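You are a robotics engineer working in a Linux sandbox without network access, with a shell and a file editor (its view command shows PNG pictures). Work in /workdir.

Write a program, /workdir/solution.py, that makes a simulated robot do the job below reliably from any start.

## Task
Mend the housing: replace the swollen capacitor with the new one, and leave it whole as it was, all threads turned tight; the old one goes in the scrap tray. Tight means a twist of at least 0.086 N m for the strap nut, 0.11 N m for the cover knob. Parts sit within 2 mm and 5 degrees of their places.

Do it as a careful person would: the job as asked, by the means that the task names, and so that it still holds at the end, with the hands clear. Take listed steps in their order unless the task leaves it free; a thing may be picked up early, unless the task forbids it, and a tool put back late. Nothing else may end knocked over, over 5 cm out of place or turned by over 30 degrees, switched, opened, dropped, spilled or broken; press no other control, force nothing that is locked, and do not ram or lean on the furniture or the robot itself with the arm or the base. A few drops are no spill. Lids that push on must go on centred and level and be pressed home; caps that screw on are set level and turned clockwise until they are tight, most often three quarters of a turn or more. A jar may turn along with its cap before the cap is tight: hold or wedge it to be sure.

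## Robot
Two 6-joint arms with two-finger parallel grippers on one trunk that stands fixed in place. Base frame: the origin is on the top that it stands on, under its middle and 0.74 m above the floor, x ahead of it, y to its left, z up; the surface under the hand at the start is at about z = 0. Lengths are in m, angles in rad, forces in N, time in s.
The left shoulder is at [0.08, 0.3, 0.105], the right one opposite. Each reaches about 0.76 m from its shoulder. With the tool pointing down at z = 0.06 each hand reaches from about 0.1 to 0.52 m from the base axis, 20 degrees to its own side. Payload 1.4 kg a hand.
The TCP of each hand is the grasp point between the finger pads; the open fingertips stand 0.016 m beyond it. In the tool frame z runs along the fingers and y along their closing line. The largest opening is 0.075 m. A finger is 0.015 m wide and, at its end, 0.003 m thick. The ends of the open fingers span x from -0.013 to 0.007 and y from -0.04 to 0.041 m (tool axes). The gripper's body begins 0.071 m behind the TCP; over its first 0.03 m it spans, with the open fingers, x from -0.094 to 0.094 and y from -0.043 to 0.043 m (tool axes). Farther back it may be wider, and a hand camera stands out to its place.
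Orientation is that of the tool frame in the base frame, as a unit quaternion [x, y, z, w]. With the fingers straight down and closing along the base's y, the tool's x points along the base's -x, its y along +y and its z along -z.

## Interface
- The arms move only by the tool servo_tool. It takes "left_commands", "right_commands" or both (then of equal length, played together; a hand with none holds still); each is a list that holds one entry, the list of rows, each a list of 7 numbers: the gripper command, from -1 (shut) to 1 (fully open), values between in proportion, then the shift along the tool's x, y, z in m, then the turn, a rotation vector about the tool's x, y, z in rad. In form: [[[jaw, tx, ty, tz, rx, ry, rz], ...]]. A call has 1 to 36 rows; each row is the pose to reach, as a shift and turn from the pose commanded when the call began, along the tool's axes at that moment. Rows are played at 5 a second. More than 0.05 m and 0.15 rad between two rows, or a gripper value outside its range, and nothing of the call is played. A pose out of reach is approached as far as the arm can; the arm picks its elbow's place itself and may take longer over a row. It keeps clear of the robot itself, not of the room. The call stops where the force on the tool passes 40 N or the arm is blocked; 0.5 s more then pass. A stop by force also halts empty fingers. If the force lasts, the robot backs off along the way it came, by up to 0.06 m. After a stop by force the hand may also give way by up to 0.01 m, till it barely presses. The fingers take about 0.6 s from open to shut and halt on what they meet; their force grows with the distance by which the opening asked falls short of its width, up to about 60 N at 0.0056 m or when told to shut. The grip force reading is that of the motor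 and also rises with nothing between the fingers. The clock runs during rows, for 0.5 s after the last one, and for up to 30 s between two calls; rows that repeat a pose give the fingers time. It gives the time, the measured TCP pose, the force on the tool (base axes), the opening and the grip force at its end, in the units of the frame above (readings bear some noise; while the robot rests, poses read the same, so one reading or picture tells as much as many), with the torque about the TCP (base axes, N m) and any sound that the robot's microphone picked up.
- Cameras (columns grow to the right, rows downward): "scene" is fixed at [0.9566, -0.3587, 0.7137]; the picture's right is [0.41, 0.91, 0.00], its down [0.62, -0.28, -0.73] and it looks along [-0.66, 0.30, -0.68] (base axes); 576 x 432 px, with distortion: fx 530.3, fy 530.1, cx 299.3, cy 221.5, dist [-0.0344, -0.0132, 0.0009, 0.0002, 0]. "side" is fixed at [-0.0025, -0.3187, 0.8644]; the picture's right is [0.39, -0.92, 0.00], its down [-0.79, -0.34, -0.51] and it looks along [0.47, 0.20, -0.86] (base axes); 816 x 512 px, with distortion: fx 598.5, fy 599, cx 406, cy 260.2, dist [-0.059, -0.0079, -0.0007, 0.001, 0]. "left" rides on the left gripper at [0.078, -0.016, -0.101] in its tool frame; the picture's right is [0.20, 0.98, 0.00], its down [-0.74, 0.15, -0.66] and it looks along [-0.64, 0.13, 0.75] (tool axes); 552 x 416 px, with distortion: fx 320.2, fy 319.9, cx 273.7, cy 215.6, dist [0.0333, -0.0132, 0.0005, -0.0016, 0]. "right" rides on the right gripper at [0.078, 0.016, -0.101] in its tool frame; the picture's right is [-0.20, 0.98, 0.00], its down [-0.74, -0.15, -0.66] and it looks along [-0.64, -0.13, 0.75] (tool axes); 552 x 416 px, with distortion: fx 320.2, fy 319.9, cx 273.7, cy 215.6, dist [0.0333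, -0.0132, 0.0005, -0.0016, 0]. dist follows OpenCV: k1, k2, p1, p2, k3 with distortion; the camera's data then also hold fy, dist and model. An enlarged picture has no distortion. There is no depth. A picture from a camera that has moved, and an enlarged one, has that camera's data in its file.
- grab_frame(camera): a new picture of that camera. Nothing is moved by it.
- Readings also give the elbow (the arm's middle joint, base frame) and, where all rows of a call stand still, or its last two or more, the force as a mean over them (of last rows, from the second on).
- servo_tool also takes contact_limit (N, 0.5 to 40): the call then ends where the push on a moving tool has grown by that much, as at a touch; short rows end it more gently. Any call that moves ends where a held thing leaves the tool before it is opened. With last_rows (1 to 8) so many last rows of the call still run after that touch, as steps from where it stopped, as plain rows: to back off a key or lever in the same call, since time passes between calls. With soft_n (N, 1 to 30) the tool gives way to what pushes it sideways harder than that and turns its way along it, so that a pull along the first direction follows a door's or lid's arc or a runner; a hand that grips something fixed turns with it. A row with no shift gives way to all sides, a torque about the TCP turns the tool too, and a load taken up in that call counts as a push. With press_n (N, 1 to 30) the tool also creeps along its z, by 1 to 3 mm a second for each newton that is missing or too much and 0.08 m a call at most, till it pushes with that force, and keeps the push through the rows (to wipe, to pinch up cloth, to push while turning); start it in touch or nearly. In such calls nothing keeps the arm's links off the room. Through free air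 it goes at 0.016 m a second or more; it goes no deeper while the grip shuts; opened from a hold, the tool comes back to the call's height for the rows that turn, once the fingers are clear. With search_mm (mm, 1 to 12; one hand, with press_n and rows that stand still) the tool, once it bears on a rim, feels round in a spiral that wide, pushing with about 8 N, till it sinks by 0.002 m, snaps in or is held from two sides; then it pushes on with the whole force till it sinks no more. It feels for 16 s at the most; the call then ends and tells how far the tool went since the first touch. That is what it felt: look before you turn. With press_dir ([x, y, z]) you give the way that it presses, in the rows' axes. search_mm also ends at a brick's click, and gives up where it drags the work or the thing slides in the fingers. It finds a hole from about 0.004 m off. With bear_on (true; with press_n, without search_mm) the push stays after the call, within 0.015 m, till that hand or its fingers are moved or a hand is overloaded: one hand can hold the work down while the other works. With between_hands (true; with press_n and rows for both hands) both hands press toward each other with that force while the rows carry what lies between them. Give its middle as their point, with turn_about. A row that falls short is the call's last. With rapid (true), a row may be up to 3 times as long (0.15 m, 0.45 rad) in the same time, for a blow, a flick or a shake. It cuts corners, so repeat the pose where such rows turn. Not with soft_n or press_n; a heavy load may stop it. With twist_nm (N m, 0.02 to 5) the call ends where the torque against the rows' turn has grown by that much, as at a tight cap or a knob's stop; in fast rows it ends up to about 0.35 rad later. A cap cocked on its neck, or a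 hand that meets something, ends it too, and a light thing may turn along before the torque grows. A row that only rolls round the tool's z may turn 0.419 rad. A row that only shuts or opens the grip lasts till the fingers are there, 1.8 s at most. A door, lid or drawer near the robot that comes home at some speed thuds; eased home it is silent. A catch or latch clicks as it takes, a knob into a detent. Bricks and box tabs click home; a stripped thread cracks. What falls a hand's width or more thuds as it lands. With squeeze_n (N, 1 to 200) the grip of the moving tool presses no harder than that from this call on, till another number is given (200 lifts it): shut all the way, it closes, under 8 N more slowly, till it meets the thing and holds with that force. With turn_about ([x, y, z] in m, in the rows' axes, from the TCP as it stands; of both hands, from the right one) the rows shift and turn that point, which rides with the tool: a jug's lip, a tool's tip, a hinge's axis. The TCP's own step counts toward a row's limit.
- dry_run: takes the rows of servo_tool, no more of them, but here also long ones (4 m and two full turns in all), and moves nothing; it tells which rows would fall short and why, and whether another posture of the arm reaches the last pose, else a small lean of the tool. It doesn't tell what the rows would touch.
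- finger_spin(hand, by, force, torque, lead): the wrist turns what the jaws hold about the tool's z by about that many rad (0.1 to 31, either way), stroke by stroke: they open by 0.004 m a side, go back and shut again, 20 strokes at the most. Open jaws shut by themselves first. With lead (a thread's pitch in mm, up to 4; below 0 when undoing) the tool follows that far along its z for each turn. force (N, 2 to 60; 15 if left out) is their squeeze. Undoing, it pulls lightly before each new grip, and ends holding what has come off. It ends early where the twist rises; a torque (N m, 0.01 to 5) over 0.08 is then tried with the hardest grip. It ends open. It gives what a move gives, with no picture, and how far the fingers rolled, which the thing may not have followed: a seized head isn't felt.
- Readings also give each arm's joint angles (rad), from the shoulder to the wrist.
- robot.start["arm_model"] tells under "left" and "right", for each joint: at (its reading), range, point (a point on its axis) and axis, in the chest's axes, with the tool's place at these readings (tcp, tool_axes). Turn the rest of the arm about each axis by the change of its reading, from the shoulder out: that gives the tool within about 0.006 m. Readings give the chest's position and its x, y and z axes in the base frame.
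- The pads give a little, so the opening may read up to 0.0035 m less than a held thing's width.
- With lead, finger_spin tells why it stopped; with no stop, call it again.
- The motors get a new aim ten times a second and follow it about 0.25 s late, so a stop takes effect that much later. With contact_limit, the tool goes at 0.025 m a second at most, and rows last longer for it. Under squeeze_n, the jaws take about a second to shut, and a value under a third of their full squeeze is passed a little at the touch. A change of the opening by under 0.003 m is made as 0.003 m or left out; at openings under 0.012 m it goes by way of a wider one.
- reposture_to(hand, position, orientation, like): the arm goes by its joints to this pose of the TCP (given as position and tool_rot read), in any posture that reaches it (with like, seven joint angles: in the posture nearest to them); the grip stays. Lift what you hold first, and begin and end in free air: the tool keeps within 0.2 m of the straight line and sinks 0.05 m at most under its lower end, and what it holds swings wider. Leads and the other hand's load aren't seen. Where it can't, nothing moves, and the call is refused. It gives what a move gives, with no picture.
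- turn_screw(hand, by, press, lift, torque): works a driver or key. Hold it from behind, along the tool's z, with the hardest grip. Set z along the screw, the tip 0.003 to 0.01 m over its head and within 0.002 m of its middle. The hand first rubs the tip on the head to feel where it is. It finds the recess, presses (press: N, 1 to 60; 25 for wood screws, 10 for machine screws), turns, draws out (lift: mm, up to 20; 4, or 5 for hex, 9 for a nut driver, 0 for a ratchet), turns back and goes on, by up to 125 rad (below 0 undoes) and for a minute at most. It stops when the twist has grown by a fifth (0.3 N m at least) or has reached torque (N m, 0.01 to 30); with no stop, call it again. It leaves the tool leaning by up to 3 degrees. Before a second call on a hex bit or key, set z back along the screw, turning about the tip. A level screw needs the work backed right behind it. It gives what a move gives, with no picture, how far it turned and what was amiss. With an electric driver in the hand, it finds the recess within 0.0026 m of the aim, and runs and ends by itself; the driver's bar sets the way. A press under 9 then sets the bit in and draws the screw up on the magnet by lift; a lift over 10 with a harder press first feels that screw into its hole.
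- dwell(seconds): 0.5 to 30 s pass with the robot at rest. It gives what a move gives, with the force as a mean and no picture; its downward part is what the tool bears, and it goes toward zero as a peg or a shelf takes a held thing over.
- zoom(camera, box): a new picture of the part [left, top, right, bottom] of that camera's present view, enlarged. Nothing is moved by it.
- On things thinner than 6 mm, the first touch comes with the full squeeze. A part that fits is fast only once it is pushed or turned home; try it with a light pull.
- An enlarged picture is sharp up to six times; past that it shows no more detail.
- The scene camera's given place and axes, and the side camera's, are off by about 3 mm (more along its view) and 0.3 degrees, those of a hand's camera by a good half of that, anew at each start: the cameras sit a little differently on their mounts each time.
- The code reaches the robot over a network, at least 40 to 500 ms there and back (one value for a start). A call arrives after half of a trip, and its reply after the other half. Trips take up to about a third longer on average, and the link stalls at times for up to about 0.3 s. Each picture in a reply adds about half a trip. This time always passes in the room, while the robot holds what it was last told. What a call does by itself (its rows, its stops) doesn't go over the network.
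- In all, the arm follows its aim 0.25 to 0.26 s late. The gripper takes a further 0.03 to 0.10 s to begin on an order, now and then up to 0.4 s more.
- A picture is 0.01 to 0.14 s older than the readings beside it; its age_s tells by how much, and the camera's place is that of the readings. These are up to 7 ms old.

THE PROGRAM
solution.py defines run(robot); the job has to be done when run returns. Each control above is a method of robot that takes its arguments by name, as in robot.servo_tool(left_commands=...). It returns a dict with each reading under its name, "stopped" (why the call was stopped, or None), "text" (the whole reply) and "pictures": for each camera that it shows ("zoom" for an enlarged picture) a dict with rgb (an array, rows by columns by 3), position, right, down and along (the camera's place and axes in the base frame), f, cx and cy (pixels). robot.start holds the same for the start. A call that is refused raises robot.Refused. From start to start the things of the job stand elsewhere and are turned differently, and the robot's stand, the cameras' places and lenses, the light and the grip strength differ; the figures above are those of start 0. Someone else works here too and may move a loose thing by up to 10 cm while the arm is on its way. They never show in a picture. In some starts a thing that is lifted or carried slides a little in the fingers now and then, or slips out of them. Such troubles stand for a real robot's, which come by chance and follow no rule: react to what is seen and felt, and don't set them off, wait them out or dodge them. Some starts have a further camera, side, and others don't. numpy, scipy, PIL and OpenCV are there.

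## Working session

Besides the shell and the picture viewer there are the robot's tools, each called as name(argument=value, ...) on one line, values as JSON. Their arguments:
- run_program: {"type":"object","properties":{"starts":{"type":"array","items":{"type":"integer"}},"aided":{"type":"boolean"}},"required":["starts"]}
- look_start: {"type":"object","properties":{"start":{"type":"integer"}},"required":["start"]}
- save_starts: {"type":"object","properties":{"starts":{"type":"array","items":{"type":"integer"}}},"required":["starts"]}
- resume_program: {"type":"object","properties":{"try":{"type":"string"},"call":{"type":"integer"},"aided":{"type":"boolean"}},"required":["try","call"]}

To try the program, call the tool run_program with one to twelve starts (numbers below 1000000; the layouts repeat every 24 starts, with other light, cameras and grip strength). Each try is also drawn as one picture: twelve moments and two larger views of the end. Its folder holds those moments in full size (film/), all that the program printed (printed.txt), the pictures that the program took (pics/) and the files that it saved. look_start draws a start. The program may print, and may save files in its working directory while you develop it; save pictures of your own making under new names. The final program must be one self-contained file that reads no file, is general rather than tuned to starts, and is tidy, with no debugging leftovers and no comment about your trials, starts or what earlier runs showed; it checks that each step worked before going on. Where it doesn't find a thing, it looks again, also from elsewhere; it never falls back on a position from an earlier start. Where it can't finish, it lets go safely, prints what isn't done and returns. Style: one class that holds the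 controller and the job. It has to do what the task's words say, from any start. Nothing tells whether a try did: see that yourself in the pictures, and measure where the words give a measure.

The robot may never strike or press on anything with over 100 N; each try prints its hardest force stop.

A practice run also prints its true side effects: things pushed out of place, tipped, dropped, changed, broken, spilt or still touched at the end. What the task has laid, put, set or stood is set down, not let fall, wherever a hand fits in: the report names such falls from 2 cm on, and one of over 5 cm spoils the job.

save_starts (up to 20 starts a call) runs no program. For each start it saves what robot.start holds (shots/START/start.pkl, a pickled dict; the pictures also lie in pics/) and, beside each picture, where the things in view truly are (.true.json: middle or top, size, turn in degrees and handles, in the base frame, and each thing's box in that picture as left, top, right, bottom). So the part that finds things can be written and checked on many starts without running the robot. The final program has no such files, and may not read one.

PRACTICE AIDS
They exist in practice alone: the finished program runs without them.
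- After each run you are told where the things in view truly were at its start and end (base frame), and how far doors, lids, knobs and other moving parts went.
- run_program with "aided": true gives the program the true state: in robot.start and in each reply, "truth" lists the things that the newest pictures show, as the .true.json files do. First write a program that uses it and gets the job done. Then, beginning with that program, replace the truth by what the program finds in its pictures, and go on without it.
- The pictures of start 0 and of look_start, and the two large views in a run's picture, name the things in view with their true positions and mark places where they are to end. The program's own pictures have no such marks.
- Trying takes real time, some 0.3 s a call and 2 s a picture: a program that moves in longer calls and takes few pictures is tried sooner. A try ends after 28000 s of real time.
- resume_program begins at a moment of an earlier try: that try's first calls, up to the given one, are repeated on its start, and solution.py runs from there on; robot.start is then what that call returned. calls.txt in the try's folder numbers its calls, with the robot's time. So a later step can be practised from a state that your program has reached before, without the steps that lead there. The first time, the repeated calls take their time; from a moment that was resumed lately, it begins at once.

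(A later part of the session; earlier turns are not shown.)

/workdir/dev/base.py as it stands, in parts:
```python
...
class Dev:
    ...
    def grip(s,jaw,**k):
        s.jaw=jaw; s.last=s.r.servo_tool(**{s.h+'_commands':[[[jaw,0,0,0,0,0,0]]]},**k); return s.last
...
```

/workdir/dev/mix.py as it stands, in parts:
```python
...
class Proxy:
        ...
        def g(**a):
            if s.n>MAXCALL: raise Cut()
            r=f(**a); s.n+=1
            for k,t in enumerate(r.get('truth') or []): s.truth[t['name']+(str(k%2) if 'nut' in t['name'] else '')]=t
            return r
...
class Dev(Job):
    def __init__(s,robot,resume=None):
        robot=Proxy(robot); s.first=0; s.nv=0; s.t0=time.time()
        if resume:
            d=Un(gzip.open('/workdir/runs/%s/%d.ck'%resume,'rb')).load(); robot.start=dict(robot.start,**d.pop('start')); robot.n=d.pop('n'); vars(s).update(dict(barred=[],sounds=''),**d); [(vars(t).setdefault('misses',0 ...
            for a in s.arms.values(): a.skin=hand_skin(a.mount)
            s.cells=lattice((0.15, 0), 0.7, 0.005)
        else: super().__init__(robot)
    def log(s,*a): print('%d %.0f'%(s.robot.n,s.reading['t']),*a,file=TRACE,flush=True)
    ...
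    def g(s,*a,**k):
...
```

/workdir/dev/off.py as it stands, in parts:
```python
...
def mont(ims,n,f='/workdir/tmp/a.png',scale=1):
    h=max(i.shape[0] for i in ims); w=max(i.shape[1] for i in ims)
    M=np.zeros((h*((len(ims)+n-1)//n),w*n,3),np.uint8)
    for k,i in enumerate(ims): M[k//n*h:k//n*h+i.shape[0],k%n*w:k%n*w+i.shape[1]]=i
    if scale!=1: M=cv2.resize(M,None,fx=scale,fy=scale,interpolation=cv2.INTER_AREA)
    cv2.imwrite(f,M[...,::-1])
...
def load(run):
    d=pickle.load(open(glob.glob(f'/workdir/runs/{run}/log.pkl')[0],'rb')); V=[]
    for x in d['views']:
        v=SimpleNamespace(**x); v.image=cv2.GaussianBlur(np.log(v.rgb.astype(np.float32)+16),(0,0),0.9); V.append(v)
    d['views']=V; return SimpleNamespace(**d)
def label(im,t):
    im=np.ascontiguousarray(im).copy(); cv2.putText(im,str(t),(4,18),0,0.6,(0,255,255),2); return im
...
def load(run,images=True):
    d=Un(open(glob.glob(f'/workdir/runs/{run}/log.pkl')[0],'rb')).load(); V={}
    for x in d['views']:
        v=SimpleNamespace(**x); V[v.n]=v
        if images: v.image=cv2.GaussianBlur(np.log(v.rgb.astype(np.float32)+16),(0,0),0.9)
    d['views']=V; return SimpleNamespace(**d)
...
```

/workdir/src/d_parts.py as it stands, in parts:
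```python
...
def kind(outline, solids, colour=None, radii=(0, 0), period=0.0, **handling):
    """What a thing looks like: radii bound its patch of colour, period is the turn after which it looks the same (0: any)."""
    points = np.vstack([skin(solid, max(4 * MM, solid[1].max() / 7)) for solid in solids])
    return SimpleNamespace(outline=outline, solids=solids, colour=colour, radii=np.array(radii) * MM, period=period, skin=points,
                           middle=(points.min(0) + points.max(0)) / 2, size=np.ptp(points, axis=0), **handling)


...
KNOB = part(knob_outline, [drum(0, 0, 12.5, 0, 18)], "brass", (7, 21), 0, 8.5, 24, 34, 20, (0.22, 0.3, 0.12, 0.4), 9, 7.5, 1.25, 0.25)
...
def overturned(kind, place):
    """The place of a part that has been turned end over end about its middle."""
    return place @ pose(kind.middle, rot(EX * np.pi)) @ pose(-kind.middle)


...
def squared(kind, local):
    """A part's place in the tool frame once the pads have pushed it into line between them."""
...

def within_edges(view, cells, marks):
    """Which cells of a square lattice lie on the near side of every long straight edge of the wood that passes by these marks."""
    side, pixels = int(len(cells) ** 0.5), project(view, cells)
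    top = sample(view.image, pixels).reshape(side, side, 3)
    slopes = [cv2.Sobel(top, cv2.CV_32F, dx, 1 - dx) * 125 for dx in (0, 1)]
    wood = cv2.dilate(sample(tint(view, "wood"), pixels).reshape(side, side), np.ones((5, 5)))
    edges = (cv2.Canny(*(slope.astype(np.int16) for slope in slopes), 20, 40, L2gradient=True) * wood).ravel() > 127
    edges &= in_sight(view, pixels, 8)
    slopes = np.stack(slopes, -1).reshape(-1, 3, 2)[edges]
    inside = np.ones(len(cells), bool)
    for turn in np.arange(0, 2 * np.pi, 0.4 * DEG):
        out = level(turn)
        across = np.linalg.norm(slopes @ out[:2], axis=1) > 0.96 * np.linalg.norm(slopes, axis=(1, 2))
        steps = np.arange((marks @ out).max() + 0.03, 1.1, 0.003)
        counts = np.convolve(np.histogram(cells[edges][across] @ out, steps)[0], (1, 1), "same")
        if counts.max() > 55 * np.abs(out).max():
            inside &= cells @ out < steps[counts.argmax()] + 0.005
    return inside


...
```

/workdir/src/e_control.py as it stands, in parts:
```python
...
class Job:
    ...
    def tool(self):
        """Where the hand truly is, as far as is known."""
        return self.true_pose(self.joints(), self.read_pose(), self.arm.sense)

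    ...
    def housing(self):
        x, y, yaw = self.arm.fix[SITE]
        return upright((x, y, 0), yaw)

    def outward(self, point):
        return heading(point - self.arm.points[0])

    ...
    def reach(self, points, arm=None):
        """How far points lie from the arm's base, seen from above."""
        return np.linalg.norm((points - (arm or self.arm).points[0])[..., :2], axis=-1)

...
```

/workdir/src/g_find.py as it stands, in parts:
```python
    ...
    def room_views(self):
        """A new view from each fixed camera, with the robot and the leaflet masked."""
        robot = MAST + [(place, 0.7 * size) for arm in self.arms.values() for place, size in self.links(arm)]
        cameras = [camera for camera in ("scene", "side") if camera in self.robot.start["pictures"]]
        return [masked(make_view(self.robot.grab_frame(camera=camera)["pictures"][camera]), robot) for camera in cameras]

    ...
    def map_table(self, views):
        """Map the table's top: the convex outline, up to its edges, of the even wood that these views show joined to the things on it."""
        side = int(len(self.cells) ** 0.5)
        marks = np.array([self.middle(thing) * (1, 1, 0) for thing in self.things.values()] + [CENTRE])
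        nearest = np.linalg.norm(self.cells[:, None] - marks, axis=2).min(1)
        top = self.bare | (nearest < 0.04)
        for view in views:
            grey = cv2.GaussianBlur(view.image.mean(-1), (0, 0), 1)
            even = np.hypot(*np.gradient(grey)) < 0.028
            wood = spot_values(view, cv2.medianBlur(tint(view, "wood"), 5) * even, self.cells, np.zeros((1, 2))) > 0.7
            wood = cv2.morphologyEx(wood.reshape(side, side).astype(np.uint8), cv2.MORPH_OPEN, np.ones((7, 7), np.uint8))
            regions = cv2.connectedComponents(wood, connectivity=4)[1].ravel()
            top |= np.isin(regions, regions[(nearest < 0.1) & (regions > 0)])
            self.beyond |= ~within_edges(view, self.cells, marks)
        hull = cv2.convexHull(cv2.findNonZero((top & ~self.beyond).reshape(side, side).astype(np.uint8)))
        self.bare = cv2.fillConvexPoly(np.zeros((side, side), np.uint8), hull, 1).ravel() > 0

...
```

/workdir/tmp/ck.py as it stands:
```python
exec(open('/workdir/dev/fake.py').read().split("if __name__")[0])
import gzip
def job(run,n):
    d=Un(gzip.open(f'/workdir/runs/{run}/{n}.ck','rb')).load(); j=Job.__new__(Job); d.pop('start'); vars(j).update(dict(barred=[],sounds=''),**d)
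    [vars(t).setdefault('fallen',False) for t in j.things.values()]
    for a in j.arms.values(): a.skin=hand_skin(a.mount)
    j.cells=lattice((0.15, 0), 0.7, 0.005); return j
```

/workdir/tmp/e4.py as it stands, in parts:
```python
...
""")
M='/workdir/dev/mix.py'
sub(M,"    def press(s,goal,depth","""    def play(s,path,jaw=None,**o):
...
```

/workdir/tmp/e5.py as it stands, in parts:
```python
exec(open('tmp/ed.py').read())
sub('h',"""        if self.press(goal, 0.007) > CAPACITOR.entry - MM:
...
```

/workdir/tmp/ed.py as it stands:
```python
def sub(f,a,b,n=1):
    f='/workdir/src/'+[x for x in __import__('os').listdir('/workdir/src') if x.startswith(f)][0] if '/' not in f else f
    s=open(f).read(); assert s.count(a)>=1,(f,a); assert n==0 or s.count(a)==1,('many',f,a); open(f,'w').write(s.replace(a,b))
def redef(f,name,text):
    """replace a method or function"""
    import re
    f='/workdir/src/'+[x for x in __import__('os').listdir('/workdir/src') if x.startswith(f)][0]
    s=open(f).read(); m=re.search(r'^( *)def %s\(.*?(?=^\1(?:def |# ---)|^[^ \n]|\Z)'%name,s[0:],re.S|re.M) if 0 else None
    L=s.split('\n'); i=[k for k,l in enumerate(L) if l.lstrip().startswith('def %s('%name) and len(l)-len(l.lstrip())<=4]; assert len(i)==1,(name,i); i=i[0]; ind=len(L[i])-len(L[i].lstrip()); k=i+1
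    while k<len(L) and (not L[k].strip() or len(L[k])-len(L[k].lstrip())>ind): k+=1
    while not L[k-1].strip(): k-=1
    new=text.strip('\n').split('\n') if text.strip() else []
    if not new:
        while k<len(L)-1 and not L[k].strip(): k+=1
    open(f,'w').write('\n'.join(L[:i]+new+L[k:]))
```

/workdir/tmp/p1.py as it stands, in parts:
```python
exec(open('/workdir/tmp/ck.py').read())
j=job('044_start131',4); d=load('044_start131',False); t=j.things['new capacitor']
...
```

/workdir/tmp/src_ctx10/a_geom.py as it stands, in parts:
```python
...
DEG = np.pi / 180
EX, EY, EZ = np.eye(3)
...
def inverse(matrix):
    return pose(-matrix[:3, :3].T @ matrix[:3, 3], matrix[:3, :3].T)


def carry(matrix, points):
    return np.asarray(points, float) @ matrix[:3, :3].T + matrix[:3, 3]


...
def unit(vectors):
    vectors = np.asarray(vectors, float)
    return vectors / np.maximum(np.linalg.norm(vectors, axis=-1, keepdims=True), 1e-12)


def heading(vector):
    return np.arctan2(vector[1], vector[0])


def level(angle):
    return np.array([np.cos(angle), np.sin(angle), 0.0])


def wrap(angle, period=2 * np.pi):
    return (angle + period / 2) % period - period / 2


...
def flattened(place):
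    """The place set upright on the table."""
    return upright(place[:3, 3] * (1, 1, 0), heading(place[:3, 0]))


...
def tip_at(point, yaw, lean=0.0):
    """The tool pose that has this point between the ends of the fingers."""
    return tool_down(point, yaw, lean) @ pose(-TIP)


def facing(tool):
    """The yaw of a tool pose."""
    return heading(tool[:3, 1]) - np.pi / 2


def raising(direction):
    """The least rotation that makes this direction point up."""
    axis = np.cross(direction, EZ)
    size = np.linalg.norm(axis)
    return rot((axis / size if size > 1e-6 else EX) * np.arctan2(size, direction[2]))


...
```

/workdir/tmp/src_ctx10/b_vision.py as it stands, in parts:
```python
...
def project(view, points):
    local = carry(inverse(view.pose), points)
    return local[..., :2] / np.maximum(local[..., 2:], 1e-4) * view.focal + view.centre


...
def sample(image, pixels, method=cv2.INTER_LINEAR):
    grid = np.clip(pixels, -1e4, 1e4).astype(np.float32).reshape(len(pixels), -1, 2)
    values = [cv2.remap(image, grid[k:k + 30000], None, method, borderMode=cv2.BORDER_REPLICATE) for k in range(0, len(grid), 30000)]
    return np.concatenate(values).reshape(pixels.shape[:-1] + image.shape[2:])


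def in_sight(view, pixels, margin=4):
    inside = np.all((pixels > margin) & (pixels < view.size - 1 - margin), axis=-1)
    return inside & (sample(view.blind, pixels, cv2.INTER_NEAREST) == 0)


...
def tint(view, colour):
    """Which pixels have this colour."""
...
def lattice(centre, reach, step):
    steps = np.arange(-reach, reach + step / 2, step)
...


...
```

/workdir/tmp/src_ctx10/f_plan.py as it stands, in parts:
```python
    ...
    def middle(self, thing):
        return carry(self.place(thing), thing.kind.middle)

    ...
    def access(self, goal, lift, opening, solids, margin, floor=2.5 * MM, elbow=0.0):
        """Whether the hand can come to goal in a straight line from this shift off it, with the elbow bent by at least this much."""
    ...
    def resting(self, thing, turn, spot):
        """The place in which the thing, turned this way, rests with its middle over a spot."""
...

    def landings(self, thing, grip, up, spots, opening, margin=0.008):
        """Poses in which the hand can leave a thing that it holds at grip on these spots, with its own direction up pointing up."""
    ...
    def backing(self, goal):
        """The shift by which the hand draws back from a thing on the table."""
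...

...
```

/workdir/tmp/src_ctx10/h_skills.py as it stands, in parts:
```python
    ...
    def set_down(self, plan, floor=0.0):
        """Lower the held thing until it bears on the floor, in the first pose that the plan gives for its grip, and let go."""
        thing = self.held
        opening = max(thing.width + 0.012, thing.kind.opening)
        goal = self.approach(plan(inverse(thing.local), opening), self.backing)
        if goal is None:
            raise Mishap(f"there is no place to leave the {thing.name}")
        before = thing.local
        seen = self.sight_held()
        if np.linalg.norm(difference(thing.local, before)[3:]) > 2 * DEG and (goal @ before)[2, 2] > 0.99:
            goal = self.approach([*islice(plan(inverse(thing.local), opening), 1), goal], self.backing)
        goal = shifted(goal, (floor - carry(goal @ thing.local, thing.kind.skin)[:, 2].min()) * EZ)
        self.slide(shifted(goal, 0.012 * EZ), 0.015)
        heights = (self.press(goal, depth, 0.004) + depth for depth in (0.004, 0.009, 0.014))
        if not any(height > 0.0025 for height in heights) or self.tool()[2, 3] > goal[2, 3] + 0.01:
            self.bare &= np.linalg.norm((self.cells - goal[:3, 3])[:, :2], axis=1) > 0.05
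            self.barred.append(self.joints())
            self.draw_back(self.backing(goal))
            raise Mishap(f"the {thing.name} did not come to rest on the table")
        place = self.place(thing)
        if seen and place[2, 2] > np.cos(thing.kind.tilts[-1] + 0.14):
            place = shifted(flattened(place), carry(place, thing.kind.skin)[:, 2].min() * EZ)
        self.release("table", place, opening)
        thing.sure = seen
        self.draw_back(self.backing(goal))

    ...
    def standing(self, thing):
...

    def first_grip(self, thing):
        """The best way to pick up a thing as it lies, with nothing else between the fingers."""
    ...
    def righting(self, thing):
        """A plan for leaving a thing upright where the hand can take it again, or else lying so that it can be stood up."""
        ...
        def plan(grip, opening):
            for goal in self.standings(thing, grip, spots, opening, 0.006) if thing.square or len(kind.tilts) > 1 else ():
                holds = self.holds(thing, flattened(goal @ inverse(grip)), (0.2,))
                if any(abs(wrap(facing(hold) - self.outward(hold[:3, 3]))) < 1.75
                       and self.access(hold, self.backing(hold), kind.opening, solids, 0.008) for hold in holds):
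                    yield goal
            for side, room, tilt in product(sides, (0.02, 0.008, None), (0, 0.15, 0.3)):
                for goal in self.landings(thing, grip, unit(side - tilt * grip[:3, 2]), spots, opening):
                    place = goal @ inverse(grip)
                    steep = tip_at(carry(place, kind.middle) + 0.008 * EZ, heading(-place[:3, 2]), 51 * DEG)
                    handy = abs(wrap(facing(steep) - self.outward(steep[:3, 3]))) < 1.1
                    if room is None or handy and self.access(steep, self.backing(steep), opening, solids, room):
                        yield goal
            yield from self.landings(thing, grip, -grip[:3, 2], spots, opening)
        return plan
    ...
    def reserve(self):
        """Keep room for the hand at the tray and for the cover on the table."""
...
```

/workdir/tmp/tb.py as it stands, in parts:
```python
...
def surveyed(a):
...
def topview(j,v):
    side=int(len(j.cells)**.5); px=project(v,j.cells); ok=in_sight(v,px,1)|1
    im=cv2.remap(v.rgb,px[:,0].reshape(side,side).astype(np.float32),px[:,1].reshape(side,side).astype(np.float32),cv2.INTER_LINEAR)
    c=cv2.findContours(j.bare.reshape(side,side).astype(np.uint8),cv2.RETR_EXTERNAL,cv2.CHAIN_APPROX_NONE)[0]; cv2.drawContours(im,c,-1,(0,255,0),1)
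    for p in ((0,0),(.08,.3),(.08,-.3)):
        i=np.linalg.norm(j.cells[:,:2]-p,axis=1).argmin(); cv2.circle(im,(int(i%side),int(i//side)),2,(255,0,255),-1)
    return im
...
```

View /workdir/tmp/a.png

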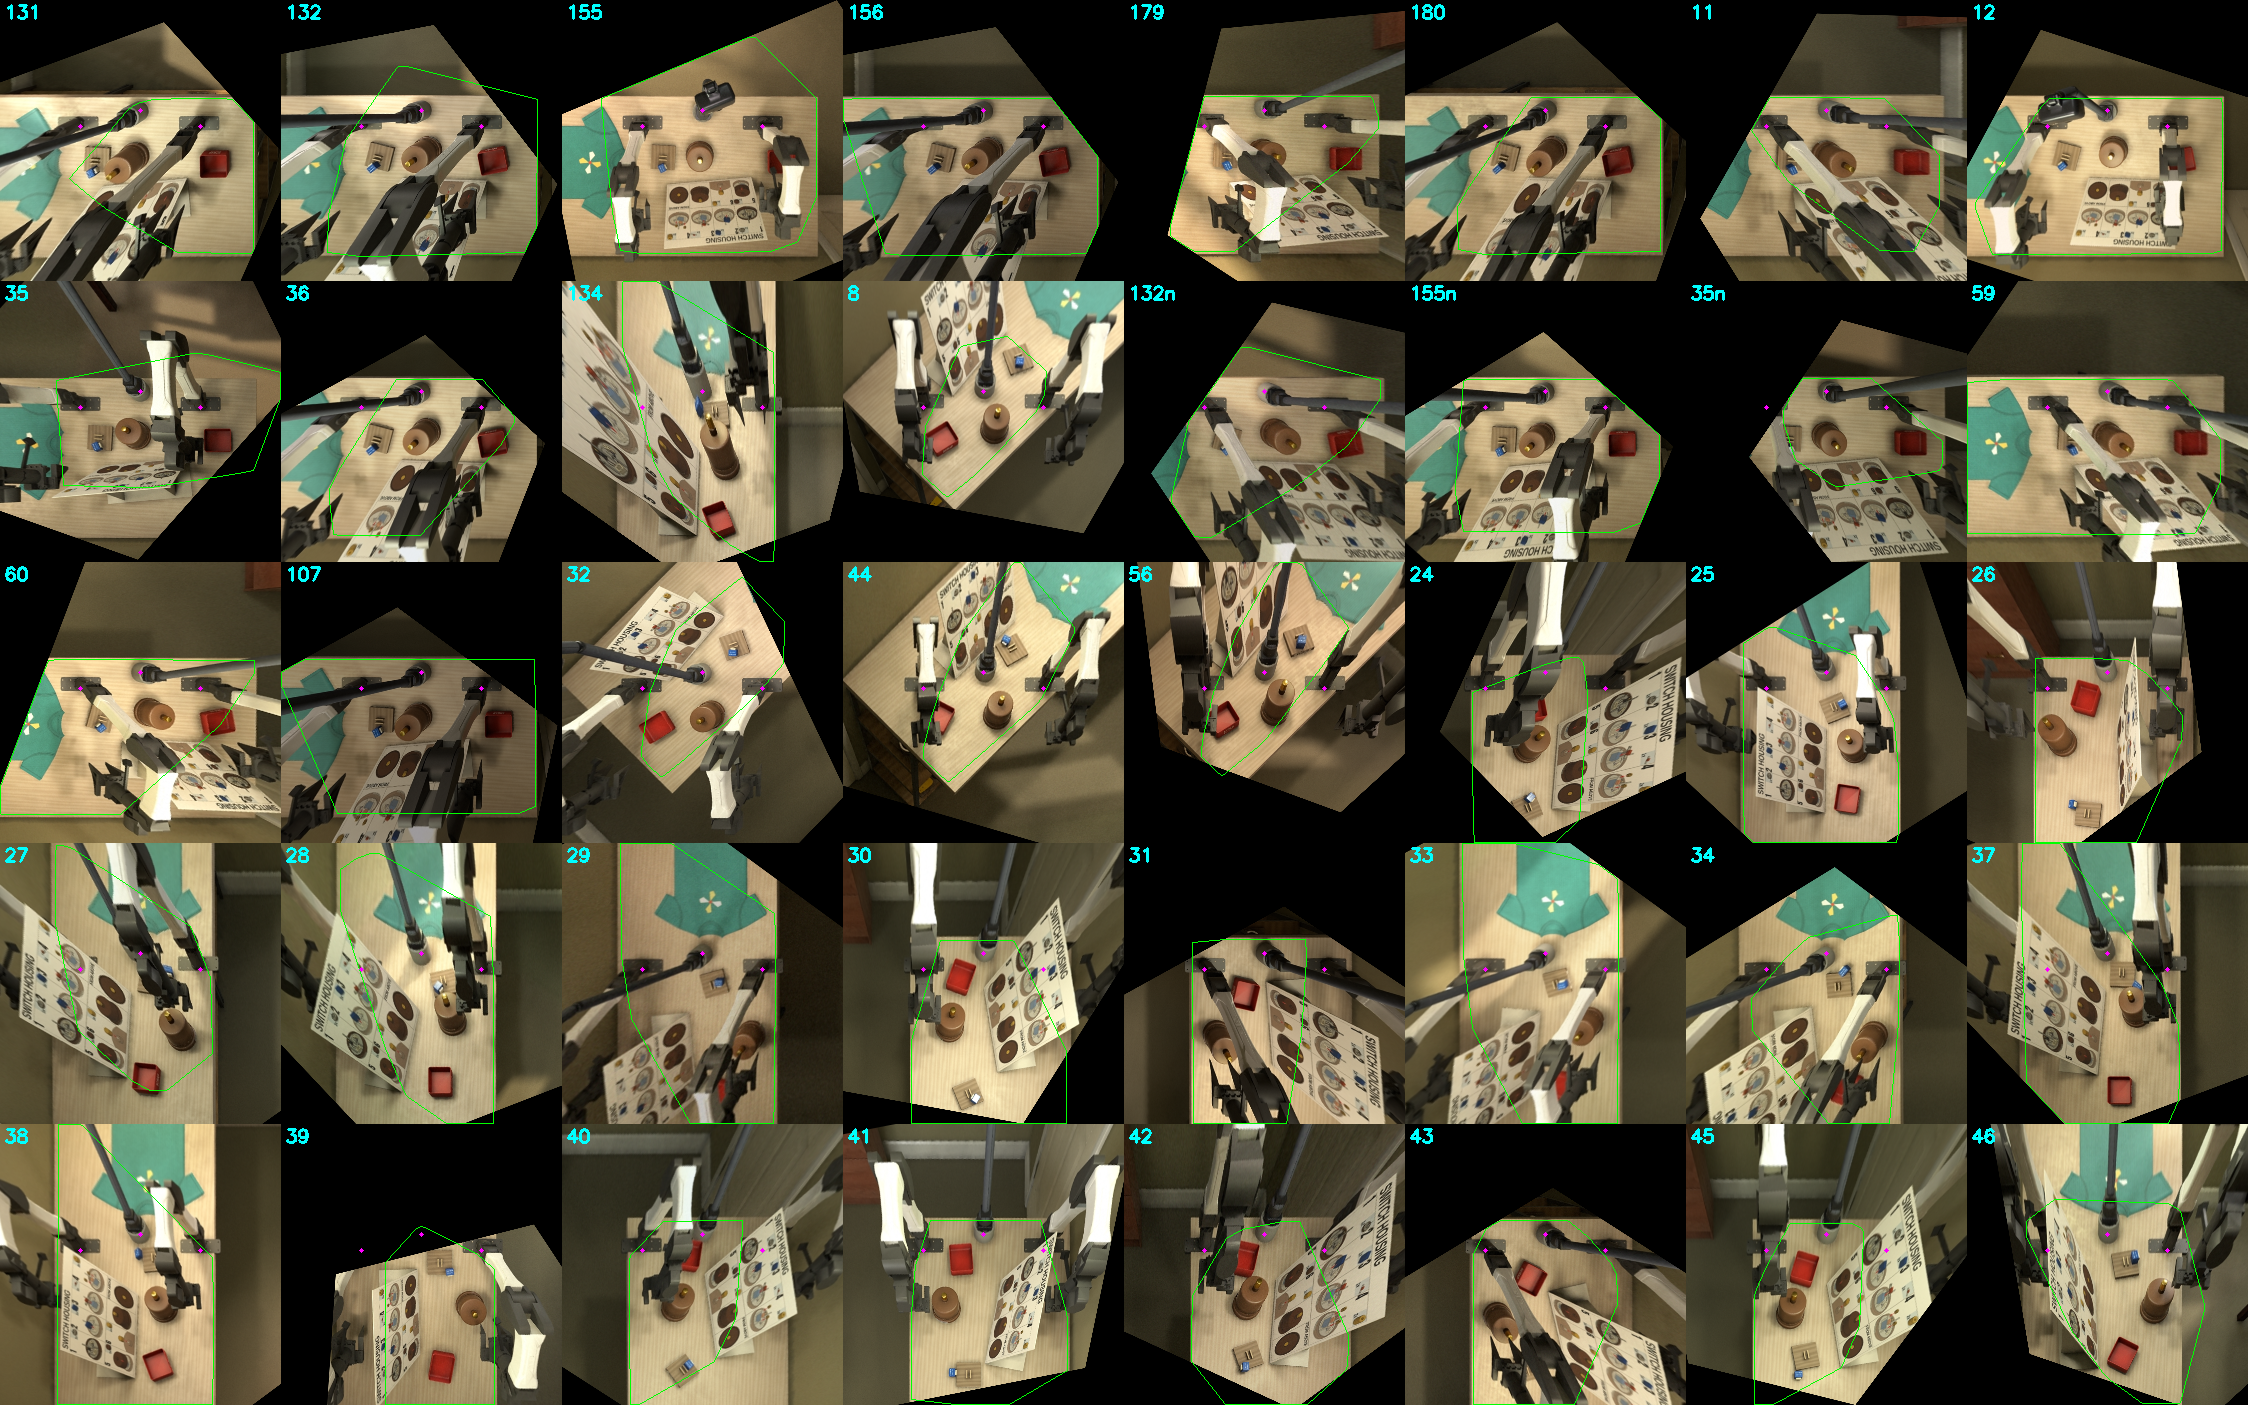

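```bash
cd /workdir; cat > tmp/tb2.py <<'E'
exec(open('/workdir/tmp/tb.py').read().split("if __name__=='__main__':\n    ims")[0])
ims=[]
for a in sys.argv[1:]:
    j=surveyed(a); cells=j.cells
    for view in j.room_views():
        side, pixels = int(len(cells) ** 0.5), project(view, cells)
        top = sample(view.image, pixels).reshape(side, side, 3)
        slopes = [cv2.Sobel(top, cv2.CV_32F, dx, 1 - dx) * 125 for dx in (0, 1)]
        wood = cv2.dilate(sample(tint(view, "wood"), pixels).reshape(side, side), np.ones((5, 5)))
        E=cv2.Canny(*(slope.astype(np.int16) for slope in slopes[::-1]), 20, 40, L2gradient=True)>0
        seen=in_sight(view, pixels, 8).reshape(side,side)
        im=topview(j,view); im[~seen]//=3; im[E&seen]=(0,0,255); im[E&seen&(wood>.5)]=(255,0,0); ims.append(label(im,a))
mont(ims,4,scale=1.4)
E
python3 tmp/tb2.py 132 155 35 46 131 37
```

```text
(no output)
```

View /workdir/tmp/a.png

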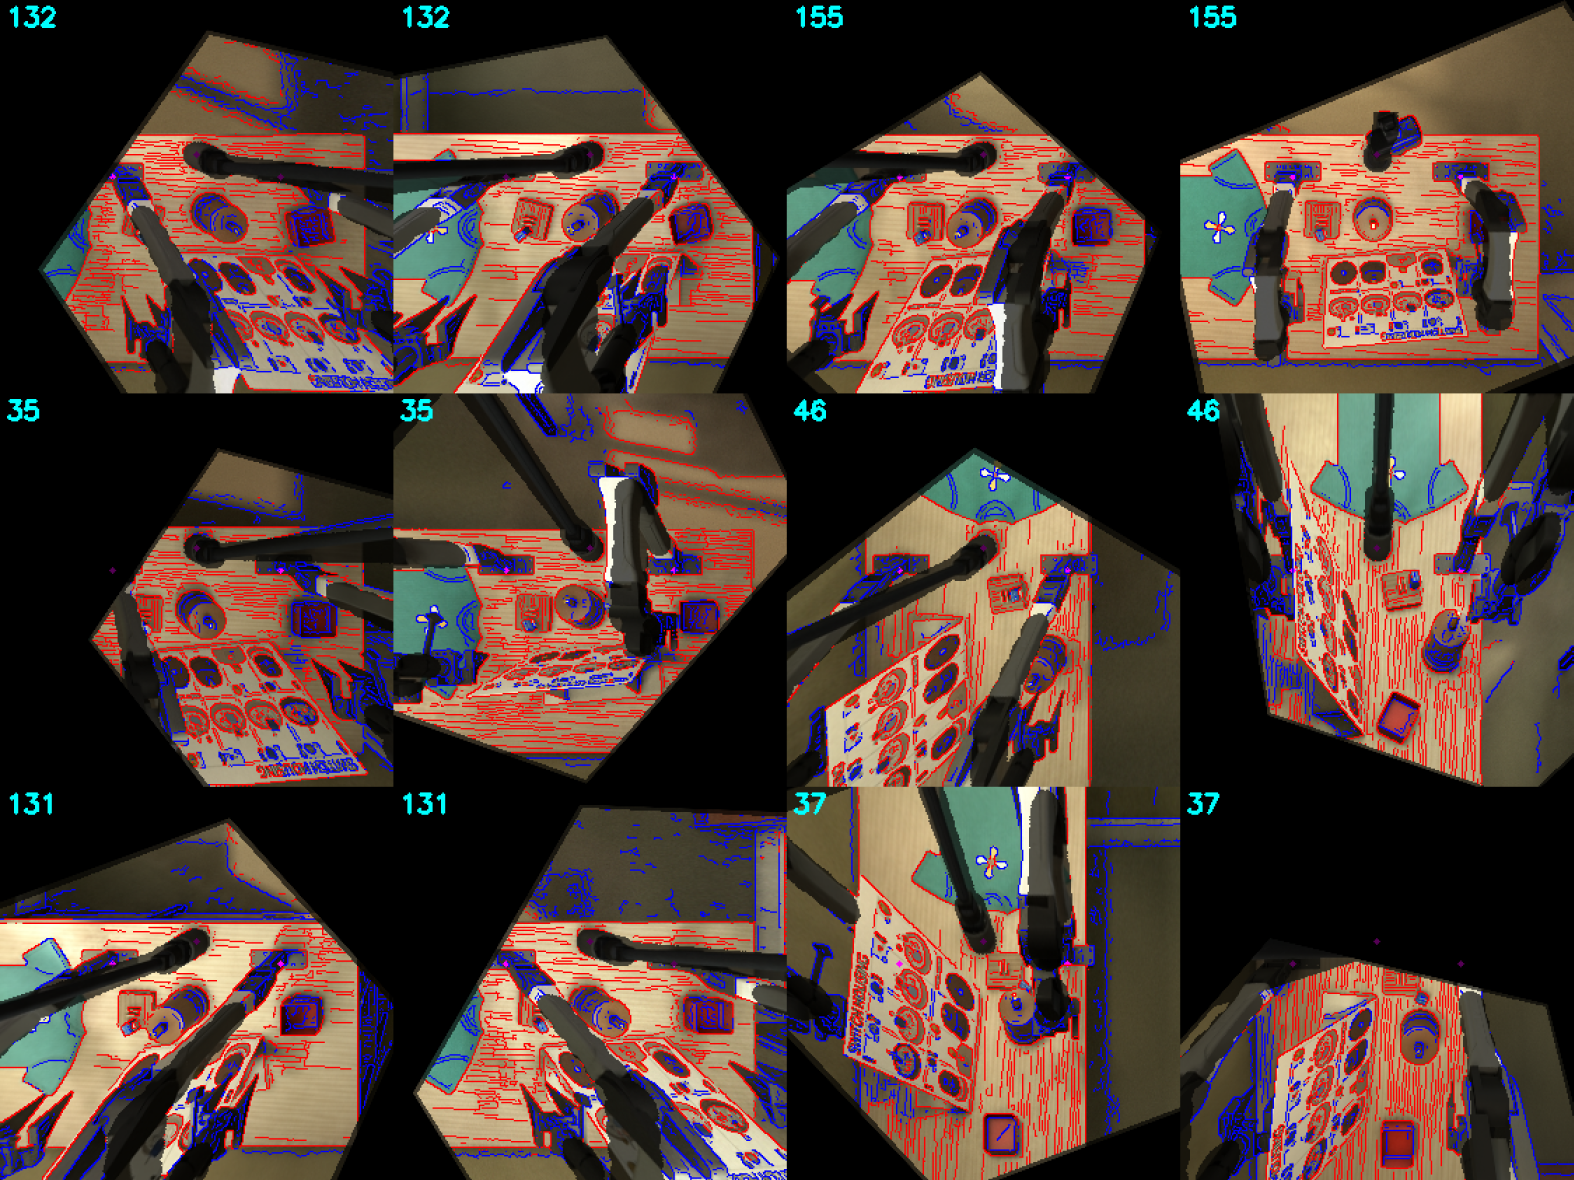

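```bash
cd /workdir; python3 - <<'E'
exec(open('tmp/ed.py').read())
redef('d','within_edges','''
def within_edges(views, cells, marks):
    """Which cells of a square lattice lie within those sides of the table's rectangle that show in these views, round these marks."""
    side, points, slopes = int(len(cells) ** 0.5), [], []
    for view in views:
        pixels = project(view, cells)
        top = sample(view.image, pixels).reshape(side, side, 3)
        along_x, along_y = (cv2.Sobel(top, cv2.CV_32F, dx, 1 - dx) * 125 for dx in (0, 1))
        wood = cv2.dilate(sample(tint(view, "wood"), pixels).reshape(side, side), np.ones((5, 5)))
        edges = (cv2.Canny(along_y.astype(np.int16), along_x.astype(np.int16), 55, 80, L2gradient=True) * wood).ravel() > 127
        edges &= in_sight(view, pixels, 8)
        points.append(cells[edges])
        slopes.append(np.stack([along_x, along_y], -1).reshape(-1, 3, 2)[edges])
    points, slopes = np.vstack(points), np.vstack(slopes)

    def longest(turn):
        out = level(turn)
        across = np.linalg.norm(slopes @ out[:2], axis=1) > 0.96 * np.linalg.norm(slopes, axis=(1, 2))
        steps = np.arange((marks @ out).max() + 0.03, 1.1, 0.003)
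        lengths = np.convolve(np.histogram(points[across] @ out, steps)[0], (1, 1, 1), "same") * 0.005 / np.abs(out).max()
        return lengths.max(), out, steps[lengths.argmax()] + 0.005

    rectangles = ([longest(turn + count * np.pi / 2) for count in range(4)] for turn in np.arange(0, np.pi / 2, 0.4 * DEG))
    sides = max(rectangles, key=lambda lines: sum(length ** 2 for length, _, _ in lines))
    return np.all([(cells @ out < limit) | (length < 0.25) for length, out, limit in sides], axis=0)
''')
sub('g','''            self.beyond |= ~within_edges(view, self.cells, marks)
        hull = cv2.convexHull(cv2.findNonZero((top & ~self.beyond).reshape(side, side).astype(np.uint8)))
''','''        self.beyond |= ~within_edges(views, self.cells, marks)
        hull = cv2.convexHull(cv2.findNonZero((top & ~self.beyond).reshape(side, side).astype(np.uint8)))
''')
sub('/workdir/tmp/tb.py',"    for p in ((0,0)","    b=j.beyond.reshape(side,side); im[b]=im[b]//2+(0,0,90)\n    for p in ((0,0)")
E
time python3 tmp/tb.py 8 131 132 155 156 179 180 11 12 35 36 134 8 132n 155n 35n 59 60 107 32 44 56 $(seq 24 31) 33 34 37 38 39 40 41 42 43 45 46
```

```text
real	0m23.900s
user	0m35.116s
sys	0m0.230s
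```

View /workdir/tmp/a.png

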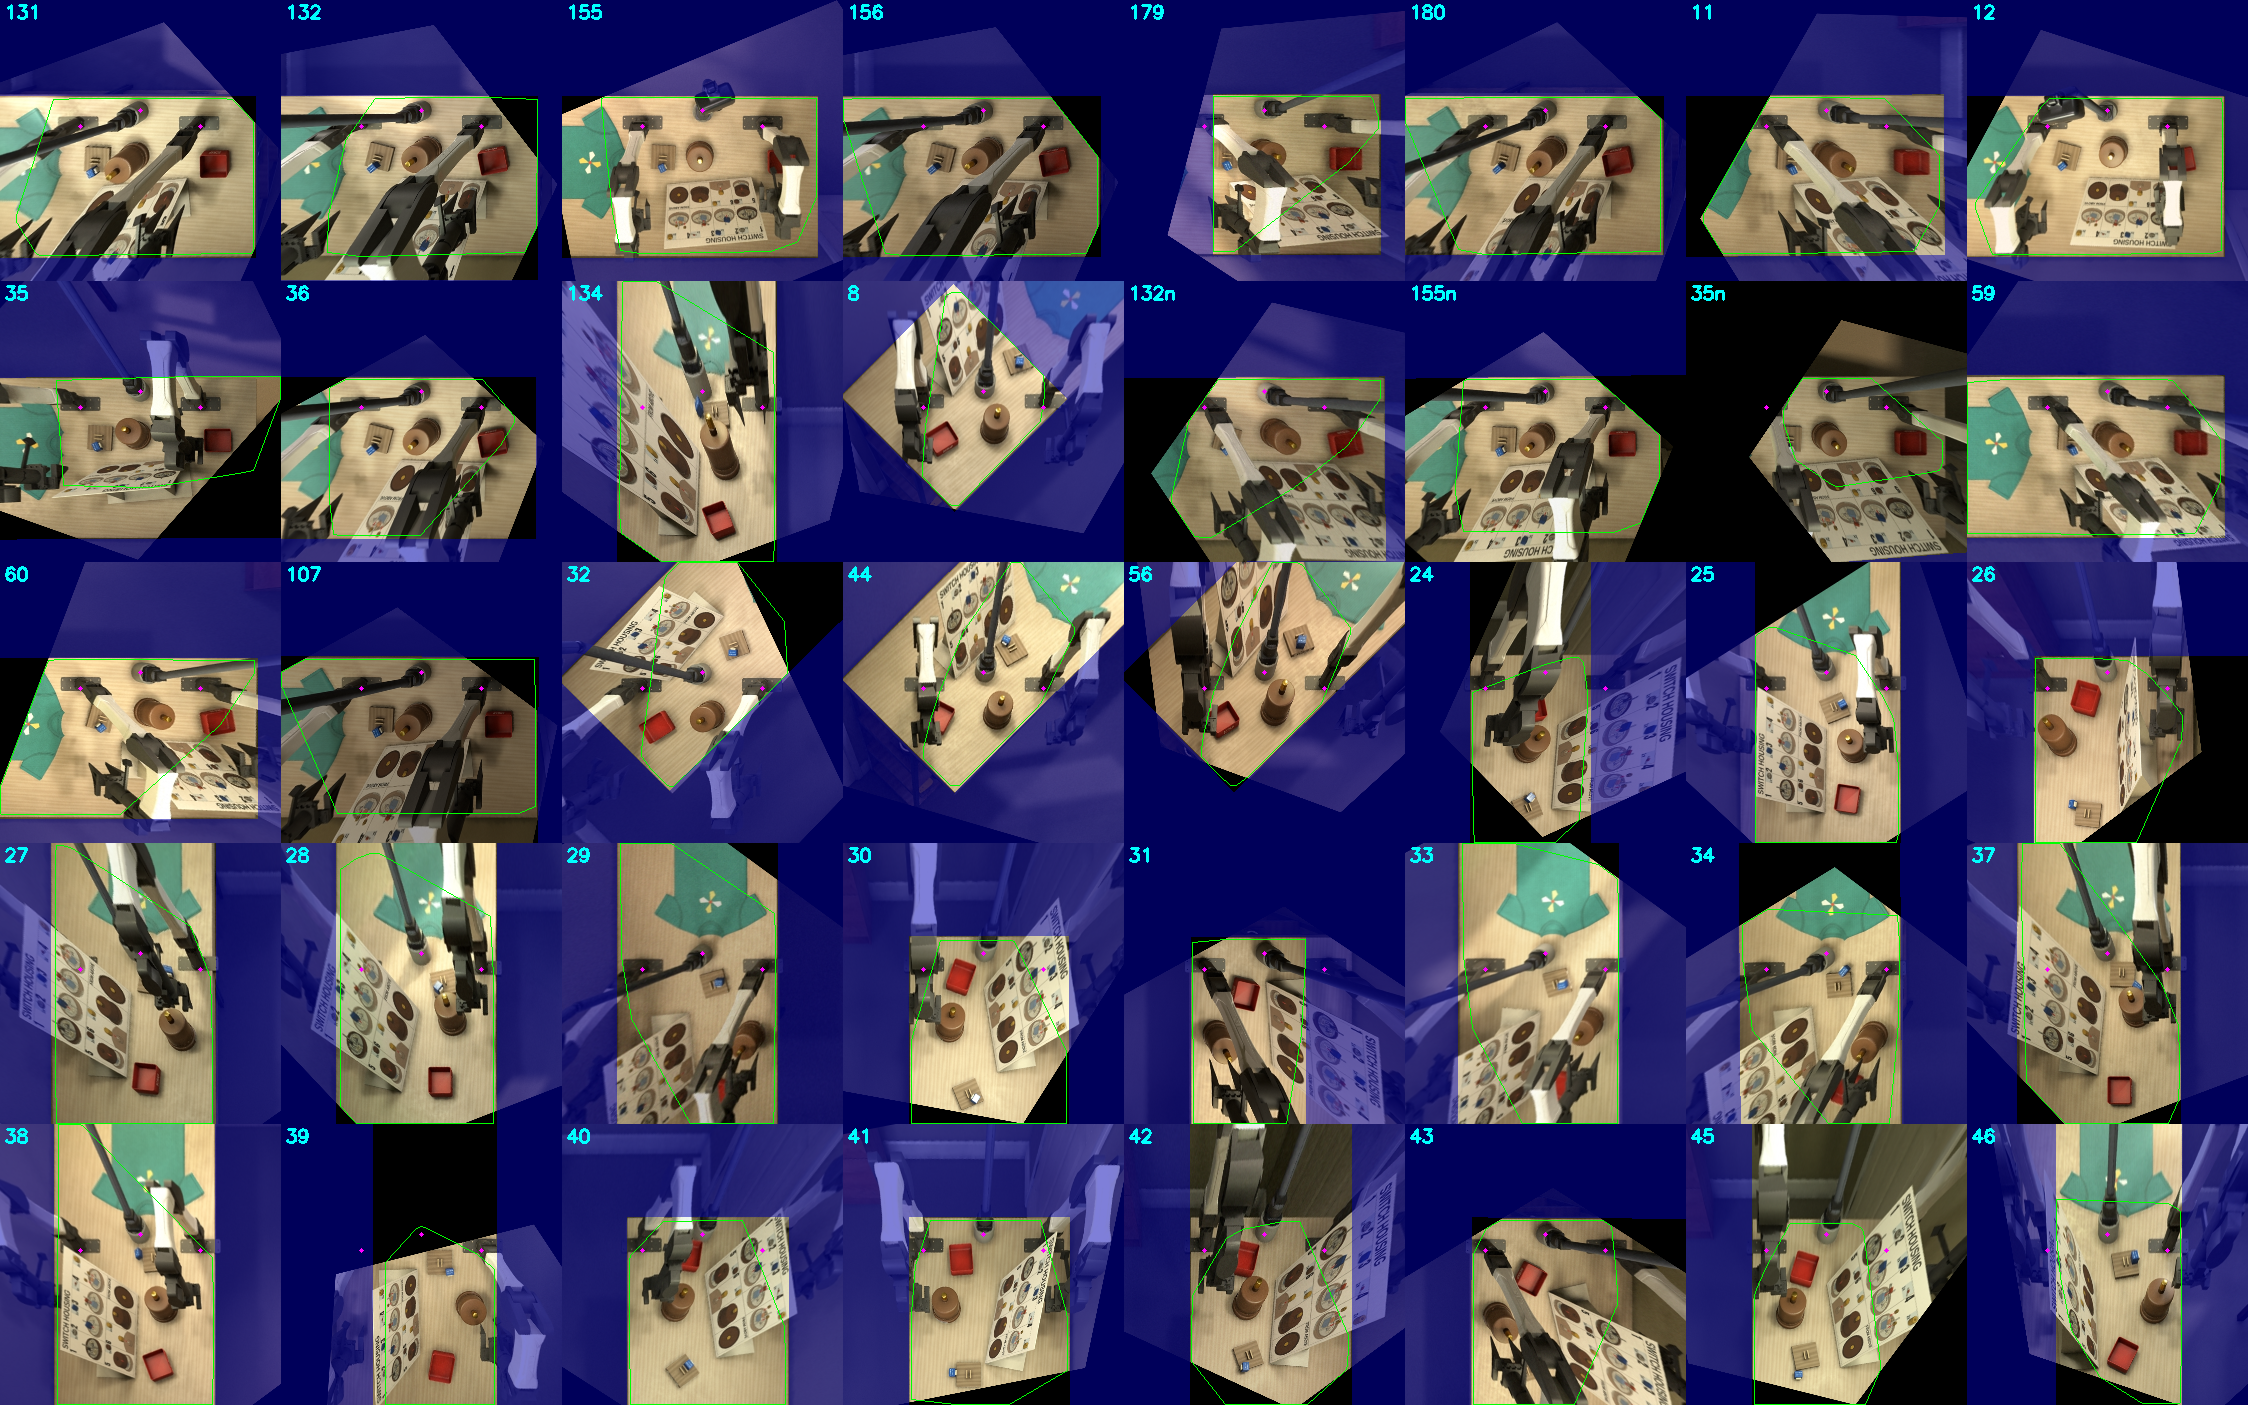

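```bash
cd /workdir; python3 - <<'E'
exec(open('tmp/ed.py').read())
sub('h','''            for side, room, tilt in product(sides, (0.02, 0.008, None), (0, 0.15, 0.3)):
                for goal in self.landings(thing, grip, unit(side - tilt * grip[:3, 2]), spots, opening):
                    place = goal @ inverse(grip)
                    steep = tip_at(carry(place, kind.middle) + 0.008 * EZ, heading(-place[:3, 2]), 51 * DEG)
                    handy = abs(wrap(facing(steep) - self.outward(steep[:3, 3]))) < 1.1
                    if room is None or handy and self.access(steep, self.backing(steep), opening, solids, room):
                        yield goal
''','''            for side in sides:
                awkward, toward = [], unit(np.cross(side, np.cross(side, grip[:3, 2])))
                for tilt in (0, 0.2, 0.42):
                    for goal in self.landings(thing, grip, unit(side + np.tan(tilt) * toward), spots, opening):
                        place = goal @ inverse(grip)
                        steep = tip_at(carry(place, kind.middle) + 0.008 * EZ, heading(-place[:3, 2]), 51 * DEG)
                        turn = max(1.1, abs(wrap(facing(steep) - self.outward(steep[:3, 3]))))
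                        room = next((room for room in (0.02, 0.008) if self.access(steep, self.backing(steep), opening, solids, room)), 0)
                        if turn == 1.1 and room == 0.02:
                            yield goal
                        else:
                            awkward.append((turn + tilt - 20 * room + 0.4 * (room == 0), goal))
                yield from (goal for _, goal in sorted(awkward, key=lambda option: option[0]))
''')
sub('h','''        if not any(height > 0.0025 for height in heights) or self.tool()[2, 3] > goal[2, 3] + 0.01:
            self.bare &= np.linalg.norm((self.cells - goal[:3, 3])[:, :2], axis=1) > 0.05
''','''        bears = any(height > 0.0025 for height in heights)
        if not bears or self.tool()[2, 3] > goal[2, 3] + 0.01:
            self.bare &= np.linalg.norm((self.cells - goal[:3, 3])[:, :2], axis=1) > (0.05 if bears else 0.09)
''')
sub('/workdir/tmp/ck.py',"j.cells=lattice((0.15, 0), 0.7, 0.005); return j","j.cells=lattice((0.15, 0), 0.7, 0.005); vars(j).setdefault('beyond',j.bare&False); return j")
sub('/workdir/dev/mix.py',"            s.cells=lattice((0.15, 0), 0.7, 0.005)\n","            s.cells=lattice((0.15, 0), 0.7, 0.005); vars(s).setdefault('beyond',s.bare&False)\n")
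E
cat > tmp/p2.py <<'E'
exec(open('/workdir/tmp/ck.py').read())
def cycle(j,t,n=5,handy=None):
    """ideal pick and place cycles"""
    for k in range(n):
        if j.standing(t) and (handy or j.fitting_grip)(t): return print('  done after',k)
        t0=time.time(); g,w,o=j.first_grip(t); loc=inverse(g)@j.place(t); sl=np.arccos(g[:3,2]@-t.local[:3,2])/DEG
        t.holder,t.local,t.square,t.width=("hand",squared(t.kind,loc),True,w); j.held=t
        goal=next(j.righting(t)(inverse(t.local),max(w+.012,t.kind.opening))); P=goal@t.local; tilt=np.arccos(P[2,2].clip(-1,1))/DEG
        up=P[2,:3]; up=EZ if tilt<35 else -EZ if tilt>125 else (EX,EY)[int(abs(up[1])>abs(up[0]))]*np.sign(up[int(abs(up[1])>abs(up[0]))]) if t.kind.period else unit(up*(1,1,0))
        R=raising(P[:3,:3]@up)@P[:3,:3]; P=j.resting(t,R,carry(P,t.kind.middle)*(1,1,0)); t.holder,t.local,j.held='table',P,None
        print('  lean %.0f slant %.0f -> tilt %.0f'%(np.arccos(-g[2,2])/DEG,sl,tilt),j.middle(t)*1e3,'turn %.2f'%wrap(heading(-P[:3,2])-j.outward(P[:3,3])),'%.0fs'%(time.time()-t0),flush=True)
    print('  LOOP')
if __name__=='__main__' and len(sys.argv)==1:
    j=job('044_start131',4); d=load('044_start131',False); t=j.things['new capacitor']; j.reserve()
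    cycle(j,t,handy=lambda t:True)
    j=job('042_start6',16); t=j.things['knob']; t.local=overturned(KNOB,flattened(t.local)); cycle(j,t)
E
ls runs/042_start6/*.ck | tr '\n' ' ' | sed 's/runs.042_start6.//g'; python3 tmp/p2.py
cat > tmp/p3.py <<'E'
exec(open('/workdir/tmp/ck.py').read())
for run,n,name in (('042_start4',570,None),('042_start1',438,'strap')):
    j=job(run,n)
    for t in j.things.values():
        if t.holder=='table' and hasattr(t.kind,'hold'): print(t.name,carry(inverse(j.housing()),j.middle(t))*1e3,'tilt %.0f'%(np.arccos(t.local[2,2])/DEG),'r %.0f'%(j.reach(j.middle(t))*1e3),t.sure)
    print([t.name for t in j.things.values() if t.holder=='housing'])
E
python3 tmp/p3.py; grep -B3 -m1 "cannot take" runs/042_start4/trace.txt runs/042_start1/trace.txt | cut -c1-170
```

```text
0.ck 1.ck 10.ck 1051.ck 11.ck 1120.ck 1188.ck 12.ck 1255.ck 13.ck 1324.ck 1393.ck 14.ck 146.ck 1462.ck 15.ck 1532.ck 16.ck 1601.ck 1671.ck 180.ck 2.ck 214.ck 3.ck 314.ck 393.ck 4.ck 5.ck 6.ck 7.ck 787.ck 794.ck 8.ck 9.ck 918.ck 986.ck   lean 28 slant 119 -> tilt 90 [410. 385.  10.] turn -1.29 12s
  lean 51 slant 39 -> tilt 0 [160.   70.   18.5] turn -1.97 0s
  done after 2
  lean 40 slant 140 -> tilt 101 [ 295.  -305.    12.5] turn -0.97 2s
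  lean 51 slant 39 -> tilt 9 [ 390. -305.    9.] turn 2.20 0s
  done after 2
knob [-0.99  0.04  9.  ] tilt 0 r 305 False
cover [-103.26 -118.31   35.61] tilt 0 r 356 True
nut 1 [  -5.84 -169.75    5.52] tilt 0 r 254 True
nut 2 [32.49 46.97 18.3 ] tilt 92 r 310 True
old capacitor [-329.59  119.4    14.91] tilt 90 r 649 True
['housing', 'new capacitor', 'strap']
knob [   2.5  -124.93   10.62] tilt 0 r 359 True
cover [ 118.13 -103.48   35.16] tilt 0 r 241 True
nut 1 [  38.92 -174.      6.  ] tilt 0 r 335 False
nut 2 [74.64 41.22  6.  ] tilt 0 r 302 False
strap [ 32.55 -81.95   5.36] tilt 83 r 325 True
old capacitor [-240.72  -34.49   23.02] tilt 27 r 598 True
['housing', 'new capacitor']
runs/042_start4/trace.txt-463 771 == STEP 13 fit the nut 2 real 614
runs/042_start4/trace.txt-470 778   make_out  nut 2 d[ 17.8 -62.1  18.5] r[ 95.6   0.7 -49.5] sup 0.75 n98 v76 err[-8. -4. -6.] tilt 92/90
runs/042_start4/trace.txt-470 778   spot  nut 2 d[ 17.8 -62.1  18.5] r[ 95.6   0.7 -49.5] err[-8. -4. -6.] tilt 92/90
runs/042_start4/trace.txt:470 778 !! Unfinished the nut 2 lies where the hand cannot take it @ put_on>fetch>stand_up>first_grip
--
runs/042_start1/trace.txt-333 698   spot False strap d[0. 0. 0.] r[0. 0. 0.] err[ 60. -29.   1.] tilt 0/93
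runs/042_start1/trace.txt-338 705   make_out  strap d[-64.9  32.2   4.6] r[ 72.7  41.7 -16.2] sup 0.92 n142 v52 err[-3. -3. -1.] tilt 83/93
runs/042_start1/trace.txt-338 705   spot  strap d[-64.9  32.2   4.6] r[ 72.7  41.7 -16.2] err[-3. -3. -1.] tilt 83/93
runs/042_start1/trace.txt:338 705 !! Unfinished the strap lies where the hand cannot take it @ put_on>fetch>stand_up>first_grip
```

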